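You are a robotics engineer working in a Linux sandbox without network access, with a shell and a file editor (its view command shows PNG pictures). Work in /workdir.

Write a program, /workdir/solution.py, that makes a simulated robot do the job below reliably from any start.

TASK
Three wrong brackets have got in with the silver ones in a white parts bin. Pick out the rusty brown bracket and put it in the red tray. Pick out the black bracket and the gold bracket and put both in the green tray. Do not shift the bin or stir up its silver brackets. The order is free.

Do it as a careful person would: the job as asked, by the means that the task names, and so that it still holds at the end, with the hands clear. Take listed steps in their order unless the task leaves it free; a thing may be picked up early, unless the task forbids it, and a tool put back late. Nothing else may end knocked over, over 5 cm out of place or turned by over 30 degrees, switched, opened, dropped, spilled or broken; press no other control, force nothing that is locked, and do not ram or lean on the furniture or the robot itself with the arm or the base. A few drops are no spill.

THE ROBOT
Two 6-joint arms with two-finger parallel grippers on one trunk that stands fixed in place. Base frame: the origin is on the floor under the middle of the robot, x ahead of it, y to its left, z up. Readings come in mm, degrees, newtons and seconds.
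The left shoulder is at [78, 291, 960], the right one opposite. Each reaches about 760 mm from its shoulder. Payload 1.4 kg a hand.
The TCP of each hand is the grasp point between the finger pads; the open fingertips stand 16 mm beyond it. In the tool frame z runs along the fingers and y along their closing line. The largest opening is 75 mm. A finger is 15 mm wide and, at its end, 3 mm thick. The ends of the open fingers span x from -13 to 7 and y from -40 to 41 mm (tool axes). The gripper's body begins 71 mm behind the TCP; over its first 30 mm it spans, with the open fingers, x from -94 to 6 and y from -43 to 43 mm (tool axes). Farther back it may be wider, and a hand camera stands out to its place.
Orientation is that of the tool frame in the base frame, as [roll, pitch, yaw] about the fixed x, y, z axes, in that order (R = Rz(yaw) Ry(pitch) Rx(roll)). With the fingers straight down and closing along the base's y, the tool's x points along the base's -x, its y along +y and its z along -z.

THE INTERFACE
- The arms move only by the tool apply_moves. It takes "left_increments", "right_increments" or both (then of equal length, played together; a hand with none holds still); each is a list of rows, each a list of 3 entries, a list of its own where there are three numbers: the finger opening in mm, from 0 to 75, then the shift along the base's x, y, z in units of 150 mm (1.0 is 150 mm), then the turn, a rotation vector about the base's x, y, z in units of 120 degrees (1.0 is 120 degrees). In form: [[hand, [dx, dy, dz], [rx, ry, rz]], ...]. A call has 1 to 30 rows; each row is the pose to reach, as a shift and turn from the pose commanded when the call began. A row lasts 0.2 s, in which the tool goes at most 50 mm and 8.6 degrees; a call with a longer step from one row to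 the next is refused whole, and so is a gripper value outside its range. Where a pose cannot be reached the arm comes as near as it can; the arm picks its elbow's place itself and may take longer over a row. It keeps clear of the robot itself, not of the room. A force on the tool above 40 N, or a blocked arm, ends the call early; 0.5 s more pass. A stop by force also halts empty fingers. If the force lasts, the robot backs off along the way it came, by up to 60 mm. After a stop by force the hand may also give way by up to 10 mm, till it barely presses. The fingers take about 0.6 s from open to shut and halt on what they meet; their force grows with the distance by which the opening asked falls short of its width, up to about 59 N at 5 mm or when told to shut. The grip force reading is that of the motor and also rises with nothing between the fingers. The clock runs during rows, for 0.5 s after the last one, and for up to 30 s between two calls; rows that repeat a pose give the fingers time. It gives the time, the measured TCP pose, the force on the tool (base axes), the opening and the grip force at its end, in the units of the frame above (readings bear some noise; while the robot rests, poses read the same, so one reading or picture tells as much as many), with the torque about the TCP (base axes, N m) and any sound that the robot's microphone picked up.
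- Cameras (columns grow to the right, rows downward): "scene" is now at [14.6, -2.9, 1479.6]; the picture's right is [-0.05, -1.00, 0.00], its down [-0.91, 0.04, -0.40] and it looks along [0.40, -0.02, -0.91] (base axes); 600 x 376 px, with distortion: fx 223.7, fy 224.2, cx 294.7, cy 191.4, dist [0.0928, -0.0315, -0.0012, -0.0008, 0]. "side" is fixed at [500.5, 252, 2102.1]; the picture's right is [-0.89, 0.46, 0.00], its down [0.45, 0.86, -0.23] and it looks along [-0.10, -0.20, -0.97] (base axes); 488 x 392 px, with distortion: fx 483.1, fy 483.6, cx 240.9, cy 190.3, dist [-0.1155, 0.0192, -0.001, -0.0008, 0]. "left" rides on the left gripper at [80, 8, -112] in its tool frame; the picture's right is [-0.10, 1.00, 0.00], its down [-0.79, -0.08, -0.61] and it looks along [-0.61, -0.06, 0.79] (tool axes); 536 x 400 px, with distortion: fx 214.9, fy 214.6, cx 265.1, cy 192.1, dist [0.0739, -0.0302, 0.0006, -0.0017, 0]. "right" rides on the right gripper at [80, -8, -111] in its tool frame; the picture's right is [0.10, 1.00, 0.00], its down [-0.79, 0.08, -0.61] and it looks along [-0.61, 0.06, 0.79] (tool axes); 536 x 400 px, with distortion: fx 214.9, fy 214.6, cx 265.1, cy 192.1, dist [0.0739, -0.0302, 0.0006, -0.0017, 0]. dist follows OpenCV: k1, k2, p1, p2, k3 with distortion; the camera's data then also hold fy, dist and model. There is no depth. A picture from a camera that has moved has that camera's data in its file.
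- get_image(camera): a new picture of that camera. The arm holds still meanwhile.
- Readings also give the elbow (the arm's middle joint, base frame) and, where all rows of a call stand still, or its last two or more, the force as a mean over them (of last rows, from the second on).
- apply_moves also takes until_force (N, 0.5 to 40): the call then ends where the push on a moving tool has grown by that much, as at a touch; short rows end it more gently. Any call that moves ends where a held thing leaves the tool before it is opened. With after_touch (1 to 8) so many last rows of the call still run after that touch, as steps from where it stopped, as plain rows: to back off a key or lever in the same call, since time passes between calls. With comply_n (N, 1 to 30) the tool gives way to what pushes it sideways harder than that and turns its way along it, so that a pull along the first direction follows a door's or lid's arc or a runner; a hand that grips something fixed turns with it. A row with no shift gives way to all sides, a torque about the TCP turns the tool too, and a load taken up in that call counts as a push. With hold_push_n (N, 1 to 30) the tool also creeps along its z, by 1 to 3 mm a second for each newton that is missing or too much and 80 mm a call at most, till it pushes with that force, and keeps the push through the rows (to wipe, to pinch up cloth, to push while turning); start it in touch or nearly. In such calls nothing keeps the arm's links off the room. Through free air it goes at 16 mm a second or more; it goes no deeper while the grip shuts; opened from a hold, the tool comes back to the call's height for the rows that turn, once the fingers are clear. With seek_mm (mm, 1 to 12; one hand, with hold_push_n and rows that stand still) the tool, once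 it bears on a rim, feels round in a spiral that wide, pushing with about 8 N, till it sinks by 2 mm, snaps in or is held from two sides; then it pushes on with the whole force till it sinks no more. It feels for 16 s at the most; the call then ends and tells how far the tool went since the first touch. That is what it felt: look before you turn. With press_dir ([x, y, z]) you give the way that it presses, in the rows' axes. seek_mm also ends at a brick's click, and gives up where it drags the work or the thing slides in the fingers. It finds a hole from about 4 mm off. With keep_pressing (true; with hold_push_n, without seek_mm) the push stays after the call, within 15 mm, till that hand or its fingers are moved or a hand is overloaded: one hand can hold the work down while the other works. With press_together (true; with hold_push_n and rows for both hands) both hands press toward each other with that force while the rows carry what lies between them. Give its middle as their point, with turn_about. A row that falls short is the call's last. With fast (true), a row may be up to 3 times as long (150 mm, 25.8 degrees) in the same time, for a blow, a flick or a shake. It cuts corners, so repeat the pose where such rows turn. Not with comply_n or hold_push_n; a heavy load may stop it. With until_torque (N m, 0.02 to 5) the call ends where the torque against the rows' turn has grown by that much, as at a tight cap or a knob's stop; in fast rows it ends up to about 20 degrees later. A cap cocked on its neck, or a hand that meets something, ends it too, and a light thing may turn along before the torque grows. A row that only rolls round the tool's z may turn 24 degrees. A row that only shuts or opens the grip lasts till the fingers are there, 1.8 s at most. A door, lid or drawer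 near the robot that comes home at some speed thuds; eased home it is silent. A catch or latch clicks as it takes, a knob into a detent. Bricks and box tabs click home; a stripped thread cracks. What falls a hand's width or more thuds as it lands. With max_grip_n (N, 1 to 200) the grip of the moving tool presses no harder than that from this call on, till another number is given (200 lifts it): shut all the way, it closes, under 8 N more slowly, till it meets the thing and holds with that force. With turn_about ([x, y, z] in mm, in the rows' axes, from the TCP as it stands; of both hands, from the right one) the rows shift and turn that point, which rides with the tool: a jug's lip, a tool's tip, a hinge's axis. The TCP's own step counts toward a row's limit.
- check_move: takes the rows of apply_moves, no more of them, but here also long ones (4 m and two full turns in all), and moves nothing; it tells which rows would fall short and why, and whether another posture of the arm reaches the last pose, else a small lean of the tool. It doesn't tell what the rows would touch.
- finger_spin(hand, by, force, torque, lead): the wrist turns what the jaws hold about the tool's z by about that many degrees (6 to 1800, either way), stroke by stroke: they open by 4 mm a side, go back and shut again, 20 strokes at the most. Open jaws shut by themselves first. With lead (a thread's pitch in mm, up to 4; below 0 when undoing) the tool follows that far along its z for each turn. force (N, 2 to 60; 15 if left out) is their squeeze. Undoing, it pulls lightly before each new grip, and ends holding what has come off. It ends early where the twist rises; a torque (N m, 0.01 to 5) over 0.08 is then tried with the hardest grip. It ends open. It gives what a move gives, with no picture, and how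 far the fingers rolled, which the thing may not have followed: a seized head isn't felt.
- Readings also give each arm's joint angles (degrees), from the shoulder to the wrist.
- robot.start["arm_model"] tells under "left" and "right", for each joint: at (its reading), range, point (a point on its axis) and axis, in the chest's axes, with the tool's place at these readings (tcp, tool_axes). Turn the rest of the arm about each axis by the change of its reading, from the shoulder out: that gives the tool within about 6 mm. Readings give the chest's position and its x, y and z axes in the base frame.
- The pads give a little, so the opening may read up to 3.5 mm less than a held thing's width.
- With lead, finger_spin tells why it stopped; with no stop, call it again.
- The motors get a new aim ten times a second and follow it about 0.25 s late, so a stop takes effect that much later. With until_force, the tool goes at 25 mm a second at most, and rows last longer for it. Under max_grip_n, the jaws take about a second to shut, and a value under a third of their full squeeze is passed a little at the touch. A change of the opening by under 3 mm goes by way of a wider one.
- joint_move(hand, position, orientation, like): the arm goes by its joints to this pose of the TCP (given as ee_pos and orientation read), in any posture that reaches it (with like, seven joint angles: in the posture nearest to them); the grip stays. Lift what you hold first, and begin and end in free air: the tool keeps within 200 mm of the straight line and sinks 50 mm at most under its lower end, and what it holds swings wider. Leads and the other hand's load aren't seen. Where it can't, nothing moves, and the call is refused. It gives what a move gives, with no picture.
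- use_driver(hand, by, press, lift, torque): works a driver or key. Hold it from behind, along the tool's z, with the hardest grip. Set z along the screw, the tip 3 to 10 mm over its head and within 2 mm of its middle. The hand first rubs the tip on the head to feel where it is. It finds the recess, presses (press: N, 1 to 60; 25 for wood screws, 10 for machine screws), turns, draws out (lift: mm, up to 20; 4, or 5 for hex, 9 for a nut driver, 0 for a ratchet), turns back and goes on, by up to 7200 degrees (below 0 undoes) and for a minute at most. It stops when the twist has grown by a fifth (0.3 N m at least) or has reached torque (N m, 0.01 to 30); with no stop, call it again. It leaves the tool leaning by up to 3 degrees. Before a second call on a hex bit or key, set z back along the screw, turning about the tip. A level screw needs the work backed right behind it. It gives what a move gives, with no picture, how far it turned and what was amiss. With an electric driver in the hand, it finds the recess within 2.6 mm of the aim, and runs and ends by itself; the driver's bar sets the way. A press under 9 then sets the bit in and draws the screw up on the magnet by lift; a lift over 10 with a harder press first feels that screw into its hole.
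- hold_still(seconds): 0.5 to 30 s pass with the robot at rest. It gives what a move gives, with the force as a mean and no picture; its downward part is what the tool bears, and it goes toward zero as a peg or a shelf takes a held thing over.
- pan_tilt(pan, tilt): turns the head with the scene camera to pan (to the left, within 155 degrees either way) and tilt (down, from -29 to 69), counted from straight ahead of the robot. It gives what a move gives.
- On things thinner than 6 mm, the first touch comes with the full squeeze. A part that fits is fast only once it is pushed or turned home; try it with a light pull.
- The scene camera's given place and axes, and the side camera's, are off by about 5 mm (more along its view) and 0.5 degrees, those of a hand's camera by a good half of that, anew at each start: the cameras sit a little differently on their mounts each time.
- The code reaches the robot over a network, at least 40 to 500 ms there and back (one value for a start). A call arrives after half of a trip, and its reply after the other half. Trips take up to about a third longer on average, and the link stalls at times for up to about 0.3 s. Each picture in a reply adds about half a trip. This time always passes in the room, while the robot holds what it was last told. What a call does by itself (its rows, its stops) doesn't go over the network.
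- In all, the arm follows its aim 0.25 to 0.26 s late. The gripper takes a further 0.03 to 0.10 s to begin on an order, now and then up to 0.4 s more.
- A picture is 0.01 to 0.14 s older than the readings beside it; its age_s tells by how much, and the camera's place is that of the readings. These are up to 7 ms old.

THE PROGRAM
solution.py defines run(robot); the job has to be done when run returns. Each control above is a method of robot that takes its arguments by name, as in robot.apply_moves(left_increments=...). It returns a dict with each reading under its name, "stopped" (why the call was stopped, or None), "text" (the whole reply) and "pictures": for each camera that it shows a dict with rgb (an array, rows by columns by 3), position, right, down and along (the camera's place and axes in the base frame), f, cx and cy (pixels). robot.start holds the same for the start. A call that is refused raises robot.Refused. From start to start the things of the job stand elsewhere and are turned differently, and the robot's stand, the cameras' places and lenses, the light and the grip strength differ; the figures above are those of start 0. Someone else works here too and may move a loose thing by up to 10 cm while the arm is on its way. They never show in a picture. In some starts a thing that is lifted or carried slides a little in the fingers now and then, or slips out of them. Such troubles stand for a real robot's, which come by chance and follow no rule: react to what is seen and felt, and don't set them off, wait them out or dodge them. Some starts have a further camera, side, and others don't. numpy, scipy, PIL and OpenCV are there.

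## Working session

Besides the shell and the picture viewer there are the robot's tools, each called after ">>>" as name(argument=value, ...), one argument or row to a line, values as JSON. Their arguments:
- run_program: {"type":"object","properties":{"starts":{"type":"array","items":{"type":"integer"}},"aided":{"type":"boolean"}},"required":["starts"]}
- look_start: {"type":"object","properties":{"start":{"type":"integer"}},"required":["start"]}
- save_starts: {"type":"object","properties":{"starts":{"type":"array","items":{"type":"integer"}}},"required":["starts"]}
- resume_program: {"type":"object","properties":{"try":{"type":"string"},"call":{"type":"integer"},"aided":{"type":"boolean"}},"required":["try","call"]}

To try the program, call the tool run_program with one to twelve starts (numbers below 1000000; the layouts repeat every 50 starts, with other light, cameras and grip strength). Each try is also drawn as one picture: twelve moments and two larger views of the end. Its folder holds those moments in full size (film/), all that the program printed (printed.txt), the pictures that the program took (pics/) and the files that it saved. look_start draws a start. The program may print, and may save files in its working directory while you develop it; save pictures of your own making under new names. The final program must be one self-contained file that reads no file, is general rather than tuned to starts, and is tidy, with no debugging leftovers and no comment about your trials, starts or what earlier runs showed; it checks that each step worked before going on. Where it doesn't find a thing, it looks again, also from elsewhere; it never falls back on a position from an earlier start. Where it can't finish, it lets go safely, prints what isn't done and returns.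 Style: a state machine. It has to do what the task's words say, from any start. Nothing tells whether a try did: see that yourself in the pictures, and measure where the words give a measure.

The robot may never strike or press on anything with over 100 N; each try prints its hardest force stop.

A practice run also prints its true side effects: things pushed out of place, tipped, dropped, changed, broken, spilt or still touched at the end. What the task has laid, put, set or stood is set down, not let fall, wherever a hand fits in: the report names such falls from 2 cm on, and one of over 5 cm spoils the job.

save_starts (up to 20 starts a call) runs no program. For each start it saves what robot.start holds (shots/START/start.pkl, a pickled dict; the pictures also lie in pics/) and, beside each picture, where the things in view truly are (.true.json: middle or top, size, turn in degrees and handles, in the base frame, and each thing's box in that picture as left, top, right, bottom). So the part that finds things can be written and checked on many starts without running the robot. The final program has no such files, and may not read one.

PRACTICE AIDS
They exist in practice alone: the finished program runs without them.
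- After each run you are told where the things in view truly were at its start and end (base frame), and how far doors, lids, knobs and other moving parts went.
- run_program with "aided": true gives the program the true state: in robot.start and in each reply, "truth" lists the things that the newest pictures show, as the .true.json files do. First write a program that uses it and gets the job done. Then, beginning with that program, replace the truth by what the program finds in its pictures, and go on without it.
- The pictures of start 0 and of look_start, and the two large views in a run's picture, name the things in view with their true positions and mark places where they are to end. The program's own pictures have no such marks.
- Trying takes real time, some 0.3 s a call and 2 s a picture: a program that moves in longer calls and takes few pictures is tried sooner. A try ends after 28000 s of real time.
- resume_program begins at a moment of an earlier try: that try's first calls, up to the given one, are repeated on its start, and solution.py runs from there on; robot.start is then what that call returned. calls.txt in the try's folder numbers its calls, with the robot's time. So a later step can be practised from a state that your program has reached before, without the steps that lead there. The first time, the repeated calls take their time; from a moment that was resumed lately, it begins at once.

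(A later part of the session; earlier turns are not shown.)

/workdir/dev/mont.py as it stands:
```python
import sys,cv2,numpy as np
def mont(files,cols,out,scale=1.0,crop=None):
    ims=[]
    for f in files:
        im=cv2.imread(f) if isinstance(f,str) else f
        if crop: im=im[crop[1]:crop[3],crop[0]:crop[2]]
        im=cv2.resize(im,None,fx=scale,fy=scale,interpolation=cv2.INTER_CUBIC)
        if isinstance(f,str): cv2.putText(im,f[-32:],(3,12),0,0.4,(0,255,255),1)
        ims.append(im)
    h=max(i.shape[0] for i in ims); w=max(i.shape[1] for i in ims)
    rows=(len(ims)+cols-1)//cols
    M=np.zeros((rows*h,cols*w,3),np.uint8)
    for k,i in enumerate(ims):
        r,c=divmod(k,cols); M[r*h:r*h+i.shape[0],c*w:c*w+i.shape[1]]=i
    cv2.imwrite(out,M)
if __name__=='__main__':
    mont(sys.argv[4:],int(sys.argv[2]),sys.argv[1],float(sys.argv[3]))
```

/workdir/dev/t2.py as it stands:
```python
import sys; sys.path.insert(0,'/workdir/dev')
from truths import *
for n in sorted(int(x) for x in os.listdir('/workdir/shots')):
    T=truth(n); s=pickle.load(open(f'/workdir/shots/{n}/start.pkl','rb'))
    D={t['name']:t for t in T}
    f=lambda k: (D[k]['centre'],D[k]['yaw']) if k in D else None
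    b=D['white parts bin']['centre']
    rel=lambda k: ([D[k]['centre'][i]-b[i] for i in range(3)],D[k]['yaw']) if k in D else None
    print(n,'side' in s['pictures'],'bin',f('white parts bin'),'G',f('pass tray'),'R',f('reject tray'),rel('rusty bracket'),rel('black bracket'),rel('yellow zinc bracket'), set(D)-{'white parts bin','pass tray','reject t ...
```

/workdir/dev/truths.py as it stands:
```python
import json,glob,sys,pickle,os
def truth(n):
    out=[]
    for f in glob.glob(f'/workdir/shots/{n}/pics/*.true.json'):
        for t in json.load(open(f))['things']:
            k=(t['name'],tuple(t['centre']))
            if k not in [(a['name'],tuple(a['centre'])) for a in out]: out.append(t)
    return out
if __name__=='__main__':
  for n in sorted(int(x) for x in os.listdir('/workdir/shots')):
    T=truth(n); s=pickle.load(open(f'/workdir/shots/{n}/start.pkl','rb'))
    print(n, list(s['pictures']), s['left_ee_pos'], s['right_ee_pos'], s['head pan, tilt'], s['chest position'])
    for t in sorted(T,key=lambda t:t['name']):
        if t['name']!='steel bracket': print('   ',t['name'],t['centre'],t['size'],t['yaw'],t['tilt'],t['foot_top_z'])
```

View /workdir/start0/pics/000_scene.png

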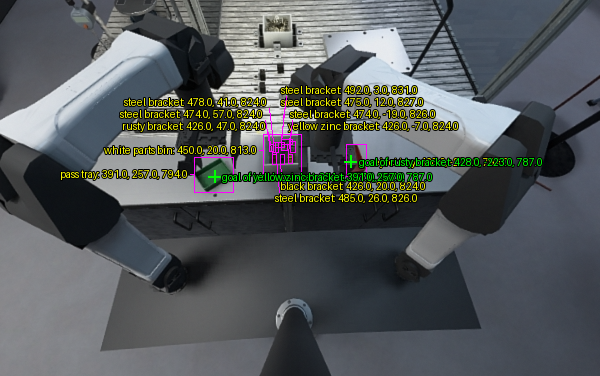

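```bash
cd /workdir; python dev/t2.py | head -70; ls runs/005_start0/pics | head -50; ls runs/006_start0/pics; python -c "
import pickle
s=pickle.load(open('shots/0/start.pkl','rb')); print(s['arm_model'])"
```

```text
0 True bin ([450.0, 20.0, 813.0], -90.0) G ([391.0, 257.0, 794.0], 125.0) R ([428.0, -223.0, 794.0], 8.0) ([-24.0, 27.0, 11.0], 0.0) ([-24.0, 0.0, 11.0], 0.0) ([-24.0, -27.0, 11.0], 0.0) set()
1 True bin ([450.0, 70.0, 813.0], -90.0) G ([466.0, 313.0, 794.0], -46.0) R ([511.0, -165.0, 794.0], 83.0) ([-24.0, 27.0, 11.0], 0.0) ([-24.0, 0.0, 11.0], 0.0) ([-24.0, -27.0, 11.0], 0.0) set()
2 True bin ([500.0, -30.0, 813.0], -90.0) G ([529.0, 153.0, 794.0], 12.0) R ([491.0, -188.0, 794.0], 51.0) ([-24.0, 27.0, 11.0], 0.0) ([-24.0, 0.0, 11.0], 0.0) ([-24.0, -27.0, 11.0], 0.0) set()
3 True bin ([450.0, 70.0, 813.0], -90.0) G ([439.0, 355.0, 794.0], 162.0) R ([390.0, -174.0, 794.0], 156.0) ([-24.0, 27.0, 11.0], 0.0) ([-24.0, 0.0, 11.0], 0.0) ([-24.0, -27.0, 11.0], 0.0) set()
4 True bin ([450.0, 20.0, 813.0], -90.0) G ([379.0, 201.0, 794.0], -144.0) R ([479.0, -135.0, 794.0], -130.0) ([-24.0, 27.0, 11.0], 0.0) ([-24.0, 0.0, 11.0], 0.0) ([-24.0, -27.0, 11.0], 0.0) set()
5 True bin ([550.0, 20.0, 813.0], -90.0) G ([642.0, 174.0, 794.0], -35.0) R ([448.0, -213.0, 794.0], -150.0) ([-24.0, 27.0, 11.0], 0.0) ([-24.0, 0.0, 11.0], 0.0) ([-24.0, -27.0, 11.0], 0.0) set()
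6 True bin ([450.0, 20.0, 813.0], -90.0) G ([470.0, 308.0, 794.0], 102.0) R ([437.0, -139.0, 794.0], -73.0) ([-24.0, 27.0, 11.0], 0.0) ([-24.0, 0.0, 11.0], 0.0) ([-24.0, -27.0, 11.0], 0.0) set()
7 True bin ([500.0, 20.0, 813.0], -90.0) G ([494.0, 182.0, 794.0], -174.0) R ([461.0, -119.0, 794.0], -101.0) ([-24.0, 27.0, 11.0], 0.0) ([-24.0, 0.0, 11.0], 0.0) ([-24.0, -27.0, 11.0], 0.0) set()
8 True bin ([550.0, 20.0, 813.0], -90.0) G ([471.0, 257.0, 794.0], 136.0) R ([474.0, -217.0, 794.0], -113.0) ([-24.0, 27.0, 11.0], 0.0) ([-24.0, 0.0, 11.0], 0.0) ([-24.0, -27.0, 11.0], 0.0) set()
9 True bin ([450.0, 70.0, 813.0], -90.0) G ([474.0, 277.0, 794.0], -167.0) R ([517.0, -186.0, 794.0], 112.0) ([-24.0, 27.0, 11.0], 0.0) ([-24.0, 0.0, 11.0], 0.0) ([-24.0, -27.0, 11.0], 0.0) set()
10 True bin ([550.0, 20.0, 813.0], -90.0) G ([536.0, 272.0, 794.0], 178.0) R ([466.0, -232.0, 794.0], 113.0) ([-24.0, 27.0, 11.0], 0.0) ([-24.0, 0.0, 11.0], 0.0) ([-24.0, -27.0, 11.0], 0.0) set()
11 True bin ([450.0, 20.0, 813.0], -90.0) G ([473.0, 290.0, 794.0], 110.0) R ([495.0, -135.0, 794.0], -76.0) ([-24.0, 27.0, 11.0], 0.0) ([-24.0, 0.0, 11.0], 0.0) ([-24.0, -27.0, 11.0], 0.0) set()
12 True bin ([450.0, 70.0, 813.0], -90.0) G ([423.0, 289.0, 794.0], 112.0) R ([493.0, -125.0, 794.0], 21.0) ([-24.0, 27.0, 11.0], 0.0) ([-24.0, 0.0, 11.0], 0.0) ([-24.0, -27.0, 11.0], 0.0) set()
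13 True bin ([500.0, 20.0, 813.0], -90.0) G ([552.0, 163.0, 794.0], -86.0) R ([460.0, -170.0, 794.0], 40.0) ([-24.0, 27.0, 11.0], 0.0) ([-24.0, 0.0, 11.0], 0.0) ([-24.0, -27.0, 11.0], 0.0) set()
14 True bin ([450.0, -30.0, 813.0], -90.0) G ([563.0, 113.0, 794.0], -43.0) R ([458.0, -242.0, 794.0], 90.0) ([-24.0, 27.0, 11.0], 0.0) ([-24.0, 0.0, 11.0], 0.0) ([-24.0, -27.0, 11.0], 0.0) set()
15 True bin ([500.0, 70.0, 813.0], -90.0) G ([563.0, 270.0, 794.0], 68.0) R ([453.0, -74.0, 794.0], -115.0) ([-24.0, 27.0, 11.0], 0.0) ([-24.0, 0.0, 11.0], 0.0) ([-24.0, -27.0, 11.0], 0.0) set()
16 True bin ([450.0, 70.0, 813.0], -90.0) G ([401.0, 321.0, 794.0], 2.0) R ([537.0, -88.0, 794.0], 127.0) ([-24.0, 27.0, 11.0], 0.0) ([-24.0, 0.0, 11.0], 0.0) ([-24.0, -27.0, 11.0], 0.0) set()
17 True bin ([500.0, -30.0, 813.0], -90.0) G ([517.0, 120.0, 794.0], -47.0) R ([434.0, -252.0, 794.0], 48.0) ([-24.0, 27.0, 11.0], 0.0) ([-24.0, 0.0, 11.0], 0.0) ([-24.0, -27.0, 11.0], 0.0) set()
18 True bin ([500.0, -30.0, 813.0], -90.0) G ([434.0, 174.0, 794.0], -1.0) R ([446.0, -211.0, 794.0], 124.0) ([-24.0, 27.0, 11.0], 0.0) ([-24.0, 0.0, 11.0], 0.0) ([-24.0, -27.0, 11.0], 0.0) set()
19 True bin ([450.0, 20.0, 813.0], -90.0) G ([481.0, 247.0, 794.0], 6.0) R ([498.0, -259.0, 794.0], 173.0) ([-24.0, 27.0, 11.0], 0.0) ([-24.0, 0.0, 11.0], 0.0) ([-24.0, -27.0, 11.0], 0.0) set()
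20 True bin ([450.0, 20.0, 813.0], -90.0) G ([501.0, 253.0, 794.0], 32.0) R ([362.0, -201.0, 794.0], 145.0) ([-24.0, 27.0, 11.0], 0.0) ([-24.0, 0.0, 11.0], 0.0) ([-24.0, -27.0, 11.0], 0.0) set()
21 True bin ([450.0, 20.0, 813.0], -90.0) G ([359.0, 172.0, 794.0], -30.0) R ([432.0, -196.0, 794.0], -37.0) ([-24.0, 27.0, 11.0], 0.0) ([-24.0, 0.0, 11.0], 0.0) ([-24.0, -27.0, 11.0], 0.0) set()
22 True bin ([400.0, 20.0, 813.0], -90.0) G ([411.0, 211.0, 794.0], 41.0) R ([473.0, -183.0, 794.0], -26.0) ([-24.0, 27.0, 11.0], 0.0) ([-24.0, 0.0, 11.0], 0.0) ([-24.0, -27.0, 11.0], 0.0) set()
23 True bin ([450.0, 20.0, 813.0], -90.0) G ([397.0, 228.0, 794.0], -6.0) R ([434.0, -147.0, 794.0], -172.0) ([-24.0, 27.0, 11.0], 0.0) ([-24.0, 0.0, 11.0], 0.0) ([-24.0, -27.0, 11.0], 0.0) set()
24 True bin ([450.0, 20.0, 813.0], -90.0) G ([342.0, 258.0, 794.0], -173.0) R ([566.0, -203.0, 794.0], -7.0) ([-24.0, 27.0, 11.0], 0.0) ([-24.0, 0.0, 11.0], 0.0) ([-24.0, -27.0, 11.0], 0.0) set()
25 True bin ([450.0, 20.0, 813.0], -90.0) G ([355.0, 175.0, 794.0], 18.0) R ([504.0, -188.0, 794.0], -56.0) ([-24.0, 27.0, 11.0], 0.0) ([-24.0, 0.0, 11.0], 0.0) ([-24.0, -27.0, 11.0], 0.0) set()
26 True bin ([450.0, 70.0, 813.0], -90.0) G ([406.0, 311.0, 794.0], 53.0) R ([360.0, -89.0, 794.0], -164.0) ([-24.0, 27.0, 11.0], 0.0) ([-24.0, 0.0, 11.0], 0.0) ([-24.0, -27.0, 11.0], 0.0) set()
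27 True bin ([500.0, 70.0, 813.0], -90.0) G ([413.0, 273.0, 794.0], -130.0) R ([459.0, -188.0, 794.0], -166.0) ([-24.0, 27.0, 11.0], 0.0) ([-24.0, 0.0, 11.0], 0.0) ([-24.0, -27.0, 11.0], 0.0) set()
28 True bin ([304.0, 332.0, 813.0], -45.0) G ([136.0, 537.0, 794.0], -118.0) R ([409.0, 93.0, 794.0], 132.0) ([-36.0, 2.0, 11.0], 45.0) ([-17.0, -17.0, 11.0], 45.0) ([2.0, -36.0, 11.0], 45.0) set()
29 True bin ([450.0, 20.0, 813.0], -90.0) G ([478.0, 270.0, 794.0], 98.0) R ([392.0, -160.0, 794.0], 70.0) ([-24.0, 27.0, 11.0], 0.0) ([-24.0, 0.0, 11.0], 0.0) ([-24.0, -27.0, 11.0], 0.0) set()
30 True bin ([450.0, 20.0, 813.0], -90.0) G ([386.0, 165.0, 794.0], -67.0) R ([393.0, -242.0, 794.0], 100.0) ([-24.0, 27.0, 11.0], 0.0) ([-24.0, 0.0, 11.0], 0.0) ([-24.0, -27.0, 11.0], 0.0) set()
31 True bin ([450.0, 20.0, 813.0], -90.0) G ([512.0, 217.0, 794.0], -52.0) R ([380.0, -209.0, 794.0], -64.0) ([-24.0, 27.0, 11.0], 0.0) ([-24.0, 0.0, 11.0], 0.0) ([-24.0, -27.0, 11.0], 0.0) set()
32 True bin ([450.0, -30.0, 813.0], -90.0) G ([507.0, 190.0, 794.0], 115.0) R ([370.0, -204.0, 794.0], 108.0) ([-24.0, 27.0, 11.0], 0.0) ([-24.0, 0.0, 11.0], 0.0) ([-24.0, -27.0, 11.0], 0.0) set()
33 True bin ([400.0, 20.0, 813.0], -90.0) G ([431.0, 298.0, 794.0], 38.0) R ([489.0, -203.0, 794.0], 1.0) ([-24.0, 27.0, 11.0], 0.0) ([-24.0, 0.0, 11.0], 0.0) ([-24.0, -27.0, 11.0], 0.0) set()
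34 True bin ([500.0, -30.0, 813.0], -90.0) G ([522.0, 152.0, 794.0], -146.0) R ([496.0, -262.0, 794.0], -62.0) ([-24.0, 27.0, 11.0], 0.0) ([-24.0, 0.0, 11.0], 0.0) ([-24.0, -27.0, 11.0], 0.0) set()
35 True bin ([450.0, 70.0, 813.0], -90.0) G ([384.0, 214.0, 794.0], -107.0) R ([428.0, -143.0, 794.0], 91.0) ([-24.0, 27.0, 11.0], 0.0) ([-24.0, 0.0, 11.0], 0.0) ([-24.0, -27.0, 11.0], 0.0) set()
36 True bin ([450.0, 20.0, 813.0], -90.0) G ([507.0, 235.0, 794.0], 94.0) R ([392.0, -241.0, 794.0], -171.0) ([-24.0, 27.0, 11.0], 0.0) ([-24.0, 0.0, 11.0], 0.0) ([-24.0, -27.0, 11.0], 0.0) set()
37 True bin ([400.0, 20.0, 813.0], -90.0) G ([385.0, 279.0, 794.0], 30.0) R ([305.0, -116.0, 794.0], 155.0) ([-24.0, 27.0, 11.0], 0.0) ([-24.0, 0.0, 11.0], 0.0) ([-24.0, -27.0, 11.0], 0.0) set()
38 True bin ([400.0, -30.0, 813.0], -90.0) G ([453.0, 127.0, 794.0], 52.0) R ([495.0, -192.0, 794.0], -105.0) ([-24.0, 27.0, 11.0], 0.0) ([-24.0, 0.0, 11.0], 0.0) ([-24.0, -27.0, 11.0], 0.0) set()
39 True bin ([332.0, -304.0, 813.0], -135.0) G ([429.0, -90.0, 794.0], 68.0) R ([209.0, -499.0, 794.0], -16.0) ([3.0, 36.0, 11.0], -45.0) ([-17.0, 17.0, 11.0], -45.0) ([-36.0, -2.0, 11.0], -45.0) set()
40 True bin ([450.0, 20.0, 813.0], -90.0) G ([486.0, 214.0, 794.0], -38.0) R ([350.0, -147.0, 794.0], -143.0) ([-24.0, 27.0, 11.0], 0.0) ([-24.0, 0.0, 11.0], 0.0) ([-24.0, -27.0, 11.0], 0.0) set()
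41 True bin ([500.0, 20.0, 813.0], -90.0) G ([449.0, 249.0, 794.0], 91.0) R ([398.0, -206.0, 794.0], 132.0) ([-24.0, 27.0, 11.0], 0.0) ([-24.0, 0.0, 11.0], 0.0) ([-24.0, -27.0, 11.0], 0.0) set()
42 True bin ([450.0, 20.0, 813.0], -90.0) G ([390.0, 226.0, 794.0], -100.0) R ([555.0, -195.0, 794.0], -66.0) ([-24.0, 27.0, 11.0], 0.0) ([-24.0, 0.0, 11.0], 0.0) ([-24.0, -27.0, 11.0], 0.0) set()
43 True bin ([500.0, 70.0, 813.0], -90.0) G ([524.0, 304.0, 794.0], 5.0) R ([488.0, -122.0, 794.0], 118.0) ([-24.0, 27.0, 11.0], 0.0) ([-24.0, 0.0, 11.0], 0.0) ([-24.0, -27.0, 11.0], 0.0) set()
44 True bin ([400.0, 70.0, 813.0], -90.0) G ([459.0, 212.0, 794.0], 67.0) R ([312.0, -167.0, 794.0], -113.0) ([-24.0, 27.0, 11.0], 0.0) ([-24.0, 0.0, 11.0], 0.0) ([-24.0, -27.0, 11.0], 0.0) set()
45 True bin ([500.0, 20.0, 813.0], -90.0) G ([549.0, 215.0, 794.0], 148.0) R ([423.0, -138.0, 794.0], -75.0) ([-24.0, 27.0, 11.0], 0.0) ([-24.0, 0.0, 11.0], 0.0) ([-24.0, -27.0, 11.0], 0.0) set()
46 True bin ([500.0, 20.0, 813.0], -90.0) G ([429.0, 175.0, 794.0], 75.0) R ([458.0, -153.0, 794.0], 56.0) ([-24.0, 27.0, 11.0], 0.0) ([-24.0, 0.0, 11.0], 0.0) ([-24.0, -27.0, 11.0], 0.0) set()
47 True bin ([450.0, 20.0, 813.0], -90.0) G ([401.0, 228.0, 794.0], -28.0) R ([392.0, -120.0, 794.0], 149.0) ([-24.0, 27.0, 11.0], 0.0) ([-24.0, 0.0, 11.0], 0.0) ([-24.0, -27.0, 11.0], 0.0) set()
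48 True bin ([450.0, 20.0, 813.0], -90.0) G ([500.0, 247.0, 794.0], -140.0) R ([451.0, -205.0, 794.0], -151.0) ([-24.0, 27.0, 11.0], 0.0) ([-24.0, 0.0, 11.0], 0.0) ([-24.0, -27.0, 11.0], 0.0) set()
49 True bin ([450.0, -30.0, 813.0], -90.0) G ([357.0, 168.0, 794.0], -133.0) R ([469.0, -257.0, 794.0], 0.0) ([-24.0, 27.0, 11.0], 0.0) ([-24.0, 0.0, 11.0], 0.0) ([-24.0, -27.0, 11.0], 0.0) set()
50 True bin ([450.0, 20.0, 813.0], -90.0) G ([391.0, 257.0, 794.0], 125.0) R ([428.0, -223.0, 794.0], 9.0) ([-24.0, 27.0, 11.0], 0.0) ([-24.0, 0.0, 11.0], 0.0) ([-24.0, -27.0, 11.0], 0.0) set()
51 True bin ([450.0, 70.0, 813.0], -90.0) G ([466.0, 313.0, 794.0], -46.0) R ([511.0, -165.0, 794.0], 83.0) ([-24.0, 27.0, 11.0], 0.0) ([-24.0, 0.0, 11.0], 0.0) ([-24.0, -27.0, 11.0], 0.0) set()
52 True bin ([500.0, -30.0, 813.0], -90.0) G ([529.0, 153.0, 794.0], 12.0) R ([491.0, -188.0, 794.0], 51.0) ([-24.0, 27.0, 11.0], 0.0) ([-24.0, 0.0, 11.0], 0.0) ([-24.0, -27.0, 11.0], 0.0) set()
53 True bin ([450.0, 70.0, 813.0], -90.0) G ([439.0, 355.0, 794.0], 162.0) R ([390.0, -174.0, 794.0], 156.0) ([-24.0, 27.0, 11.0], 0.0) ([-24.0, 0.0, 11.0], 0.0) ([-24.0, -27.0, 11.0], 0.0) set()
54 True bin ([450.0, 20.0, 813.0], -90.0) G ([379.0, 201.0, 794.0], -144.0) R ([479.0, -135.0, 794.0], -129.0) ([-24.0, 27.0, 11.0], 0.0) ([-24.0, 0.0, 11.0], 0.0) ([-24.0, -27.0, 11.0], 0.0) set()
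55 True bin ([550.0, 20.0, 813.0], -90.0) G ([642.0, 174.0, 794.0], -35.0) R ([448.0, -213.0, 794.0], -150.0) ([-24.0, 27.0, 11.0], 0.0) ([-24.0, 0.0, 11.0], 0.0) ([-24.0, -27.0, 11.0], 0.0) set()
56 True bin ([450.0, 20.0, 813.0], -90.0) G ([470.0, 308.0, 794.0], 102.0) R ([437.0, -139.0, 794.0], -73.0) ([-24.0, 27.0, 11.0], 0.0) ([-24.0, 0.0, 11.0], 0.0) ([-24.0, -27.0, 11.0], 0.0) set()
57 True bin ([500.0, 20.0, 813.0], -90.0) G ([494.0, 182.0, 794.0], -174.0) R ([461.0, -119.0, 794.0], -101.0) ([-24.0, 27.0, 11.0], 0.0) ([-24.0, 0.0, 11.0], 0.0) ([-24.0, -27.0, 11.0], 0.0) set()
58 True bin ([550.0, 20.0, 813.0], -90.0) G ([471.0, 257.0, 794.0], 136.0) R ([474.0, -217.0, 794.0], -113.0) ([-24.0, 27.0, 11.0], 0.0) ([-24.0, 0.0, 11.0], 0.0) ([-24.0, -27.0, 11.0], 0.0) set()
59 True bin ([450.0, 70.0, 813.0], -90.0) G ([474.0, 277.0, 794.0], -167.0) R ([517.0, -186.0, 794.0], 112.0) ([-24.0, 27.0, 11.0], 0.0) ([-24.0, 0.0, 11.0], 0.0) ([-24.0, -27.0, 11.0], 0.0) set()
000_left.json
000_left.png
000_right.json
000_right.png
000_scene.json
000_scene.png
000_side.json
000_side.png
005_left.json
005_left.png
009_left.json
009_left.png
014_left.json
014_left.png
018_left.json
018_left.png
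023_left.json
023_left.png
027_left.json
027_left.png
032_left.json
032_left.png
036_left.json
036_left.png
041_left.json
041_left.png
045_left.json
045_left.png
050_left.json
050_left.png
054_left.json
054_left.png
059_left.json
059_left.png
063_left.json
063_left.png
068_left.json
068_left.png
072_left.json
072_left.png
077_left.json
077_left.png
081_left.json
081_left.png
086_left.json
086_left.png
090_left.json
090_left.png
095_left.json
095_left.png
000_left.json
000_left.png
000_right.json
000_right.png
000_scene.json
000_scene.png
000_side.json
000_side.png
006_right.json
006_right.png
007_left.json
007_left.png
010_right.json
010_right.png
011_left.json
011_left.png
014_right.json
014_right.png
015_left.json
015_left.png
017_right.json
017_right.png
018_left.json
018_left.png
019_scene.json
019_scene.png
024_right.json
024_right.png
026_right.json
026_right.png
029_right.json
029_right.png
031_right.json
031_right.png
034_right.json
034_right.png
036_left.json
036_left.png
038_left.json
038_left.png
041_left.json
041_left.png
043_left.json
043_left.png
046_left.json
046_left.png
048_right.json
048_right.png
050_right.json
050_right.png
053_right.json
053_right.png
055_right.json
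055_right.png
057_left.json
057_left.png
060_left.json
060_left.png
062_left.json
062_left.png
064_left.json
064_left.png
{'left': {'at': [26.76, 8.74, 0.0, 85.05, 85.75, 90.25, 26.63], 'range': [[-148.0, 173.0], [-88.0, 118.0], [0.0, 0.0], [2.0, 175.0], [-88.0, 88.0], [2.0, 178.0], [-118.0, 118.0]], 'point': [[60.0, 300.0, -40.9], [77.8, 291.0, 0.0], [77.8, 291.0, 0.0], [113.7, 272.9, 260.9], [335.5, 161.0, 304.6], [371.3, 143.0, 230.9], [336.4, 160.8, 195.3]], 'axis': [[0.0, 0.0, -1.0], [0.4503, 0.8929, 0.0], [0.0, 0.0, 0.0], [0.4503, 0.8929, 0.0], [0.4503, 0.8929, 0.0], [0.8929, -0.4503, 0.008], [-0.0091, -0.0003, 1.0]], 'slides': [False, False, False, False, False, False, False], 'tcp': [293.6, 160.9, 63.9], 'tool_axes': [[-1.0, 0.0023, -0.0091], [0.0023, 1.0, 0.0004], [0.0091, 0.0003, -1.0]]}, 'right': {'at': [41.89, 12.42, 0.0, 86.28, 81.09, 89.49, 41.64], 'range': [[-148.0, 173.0], [-88.0, 118.0], [0.0, 0.0], [2.0, 175.0], [-88.0, 88.0], [2.0, 178.0], [-118.0, 118.0]], 'point': [[60.0, -300.0, -40.9], [74.9, -286.6, 0.0], [74.9, -286.6, 0.0], [117.2, -248.7, 257.8], [304.2, -81.0, 280.1], [333.8, -54.4, 206.2], [304.3, -80.5, 170.8]], 'axis': [[0.0, 0.0, 1.0], [-0.6676, 0.7445, 0.0], [0.0, 0.0, 0.0], [-0.6676, 0.7445, 0.0], [-0.6676, 0.7445, 0.0], [-0.7445, -0.6676, -0.0037], [-0.0032, 0.0091, -1.0]], 'slides': [False, False, False, False, False, False, False], 'tcp': [259.9, -79.5, 39.9], 'tool_axes': [[-1.0, -0.0043, 0.0032], [-0.0042, 1.0, 0.0091], [-0.0032, 0.0091, -1.0]]}}
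```

```bash
cd /workdir; ls runs/005_start0/pics | grep png | tail -14; python dev/mont.py view/a.png 3 1.0 $(ls runs/005_start0/pics/*_left.png | tail -13 | head -6) runs/006_start0/pics/024_right.png runs/006_start0/pics/026_right.png runs/006_start0/pics/038_left.png
```

```text
113_left.png
118_left.png
120_left.png
122_left.png
125_left.png
127_left.png
130_left.png
132_left.png
134_left.png
137_left.png
139_left.png
141_left.png
144_left.png
146_left.png
```

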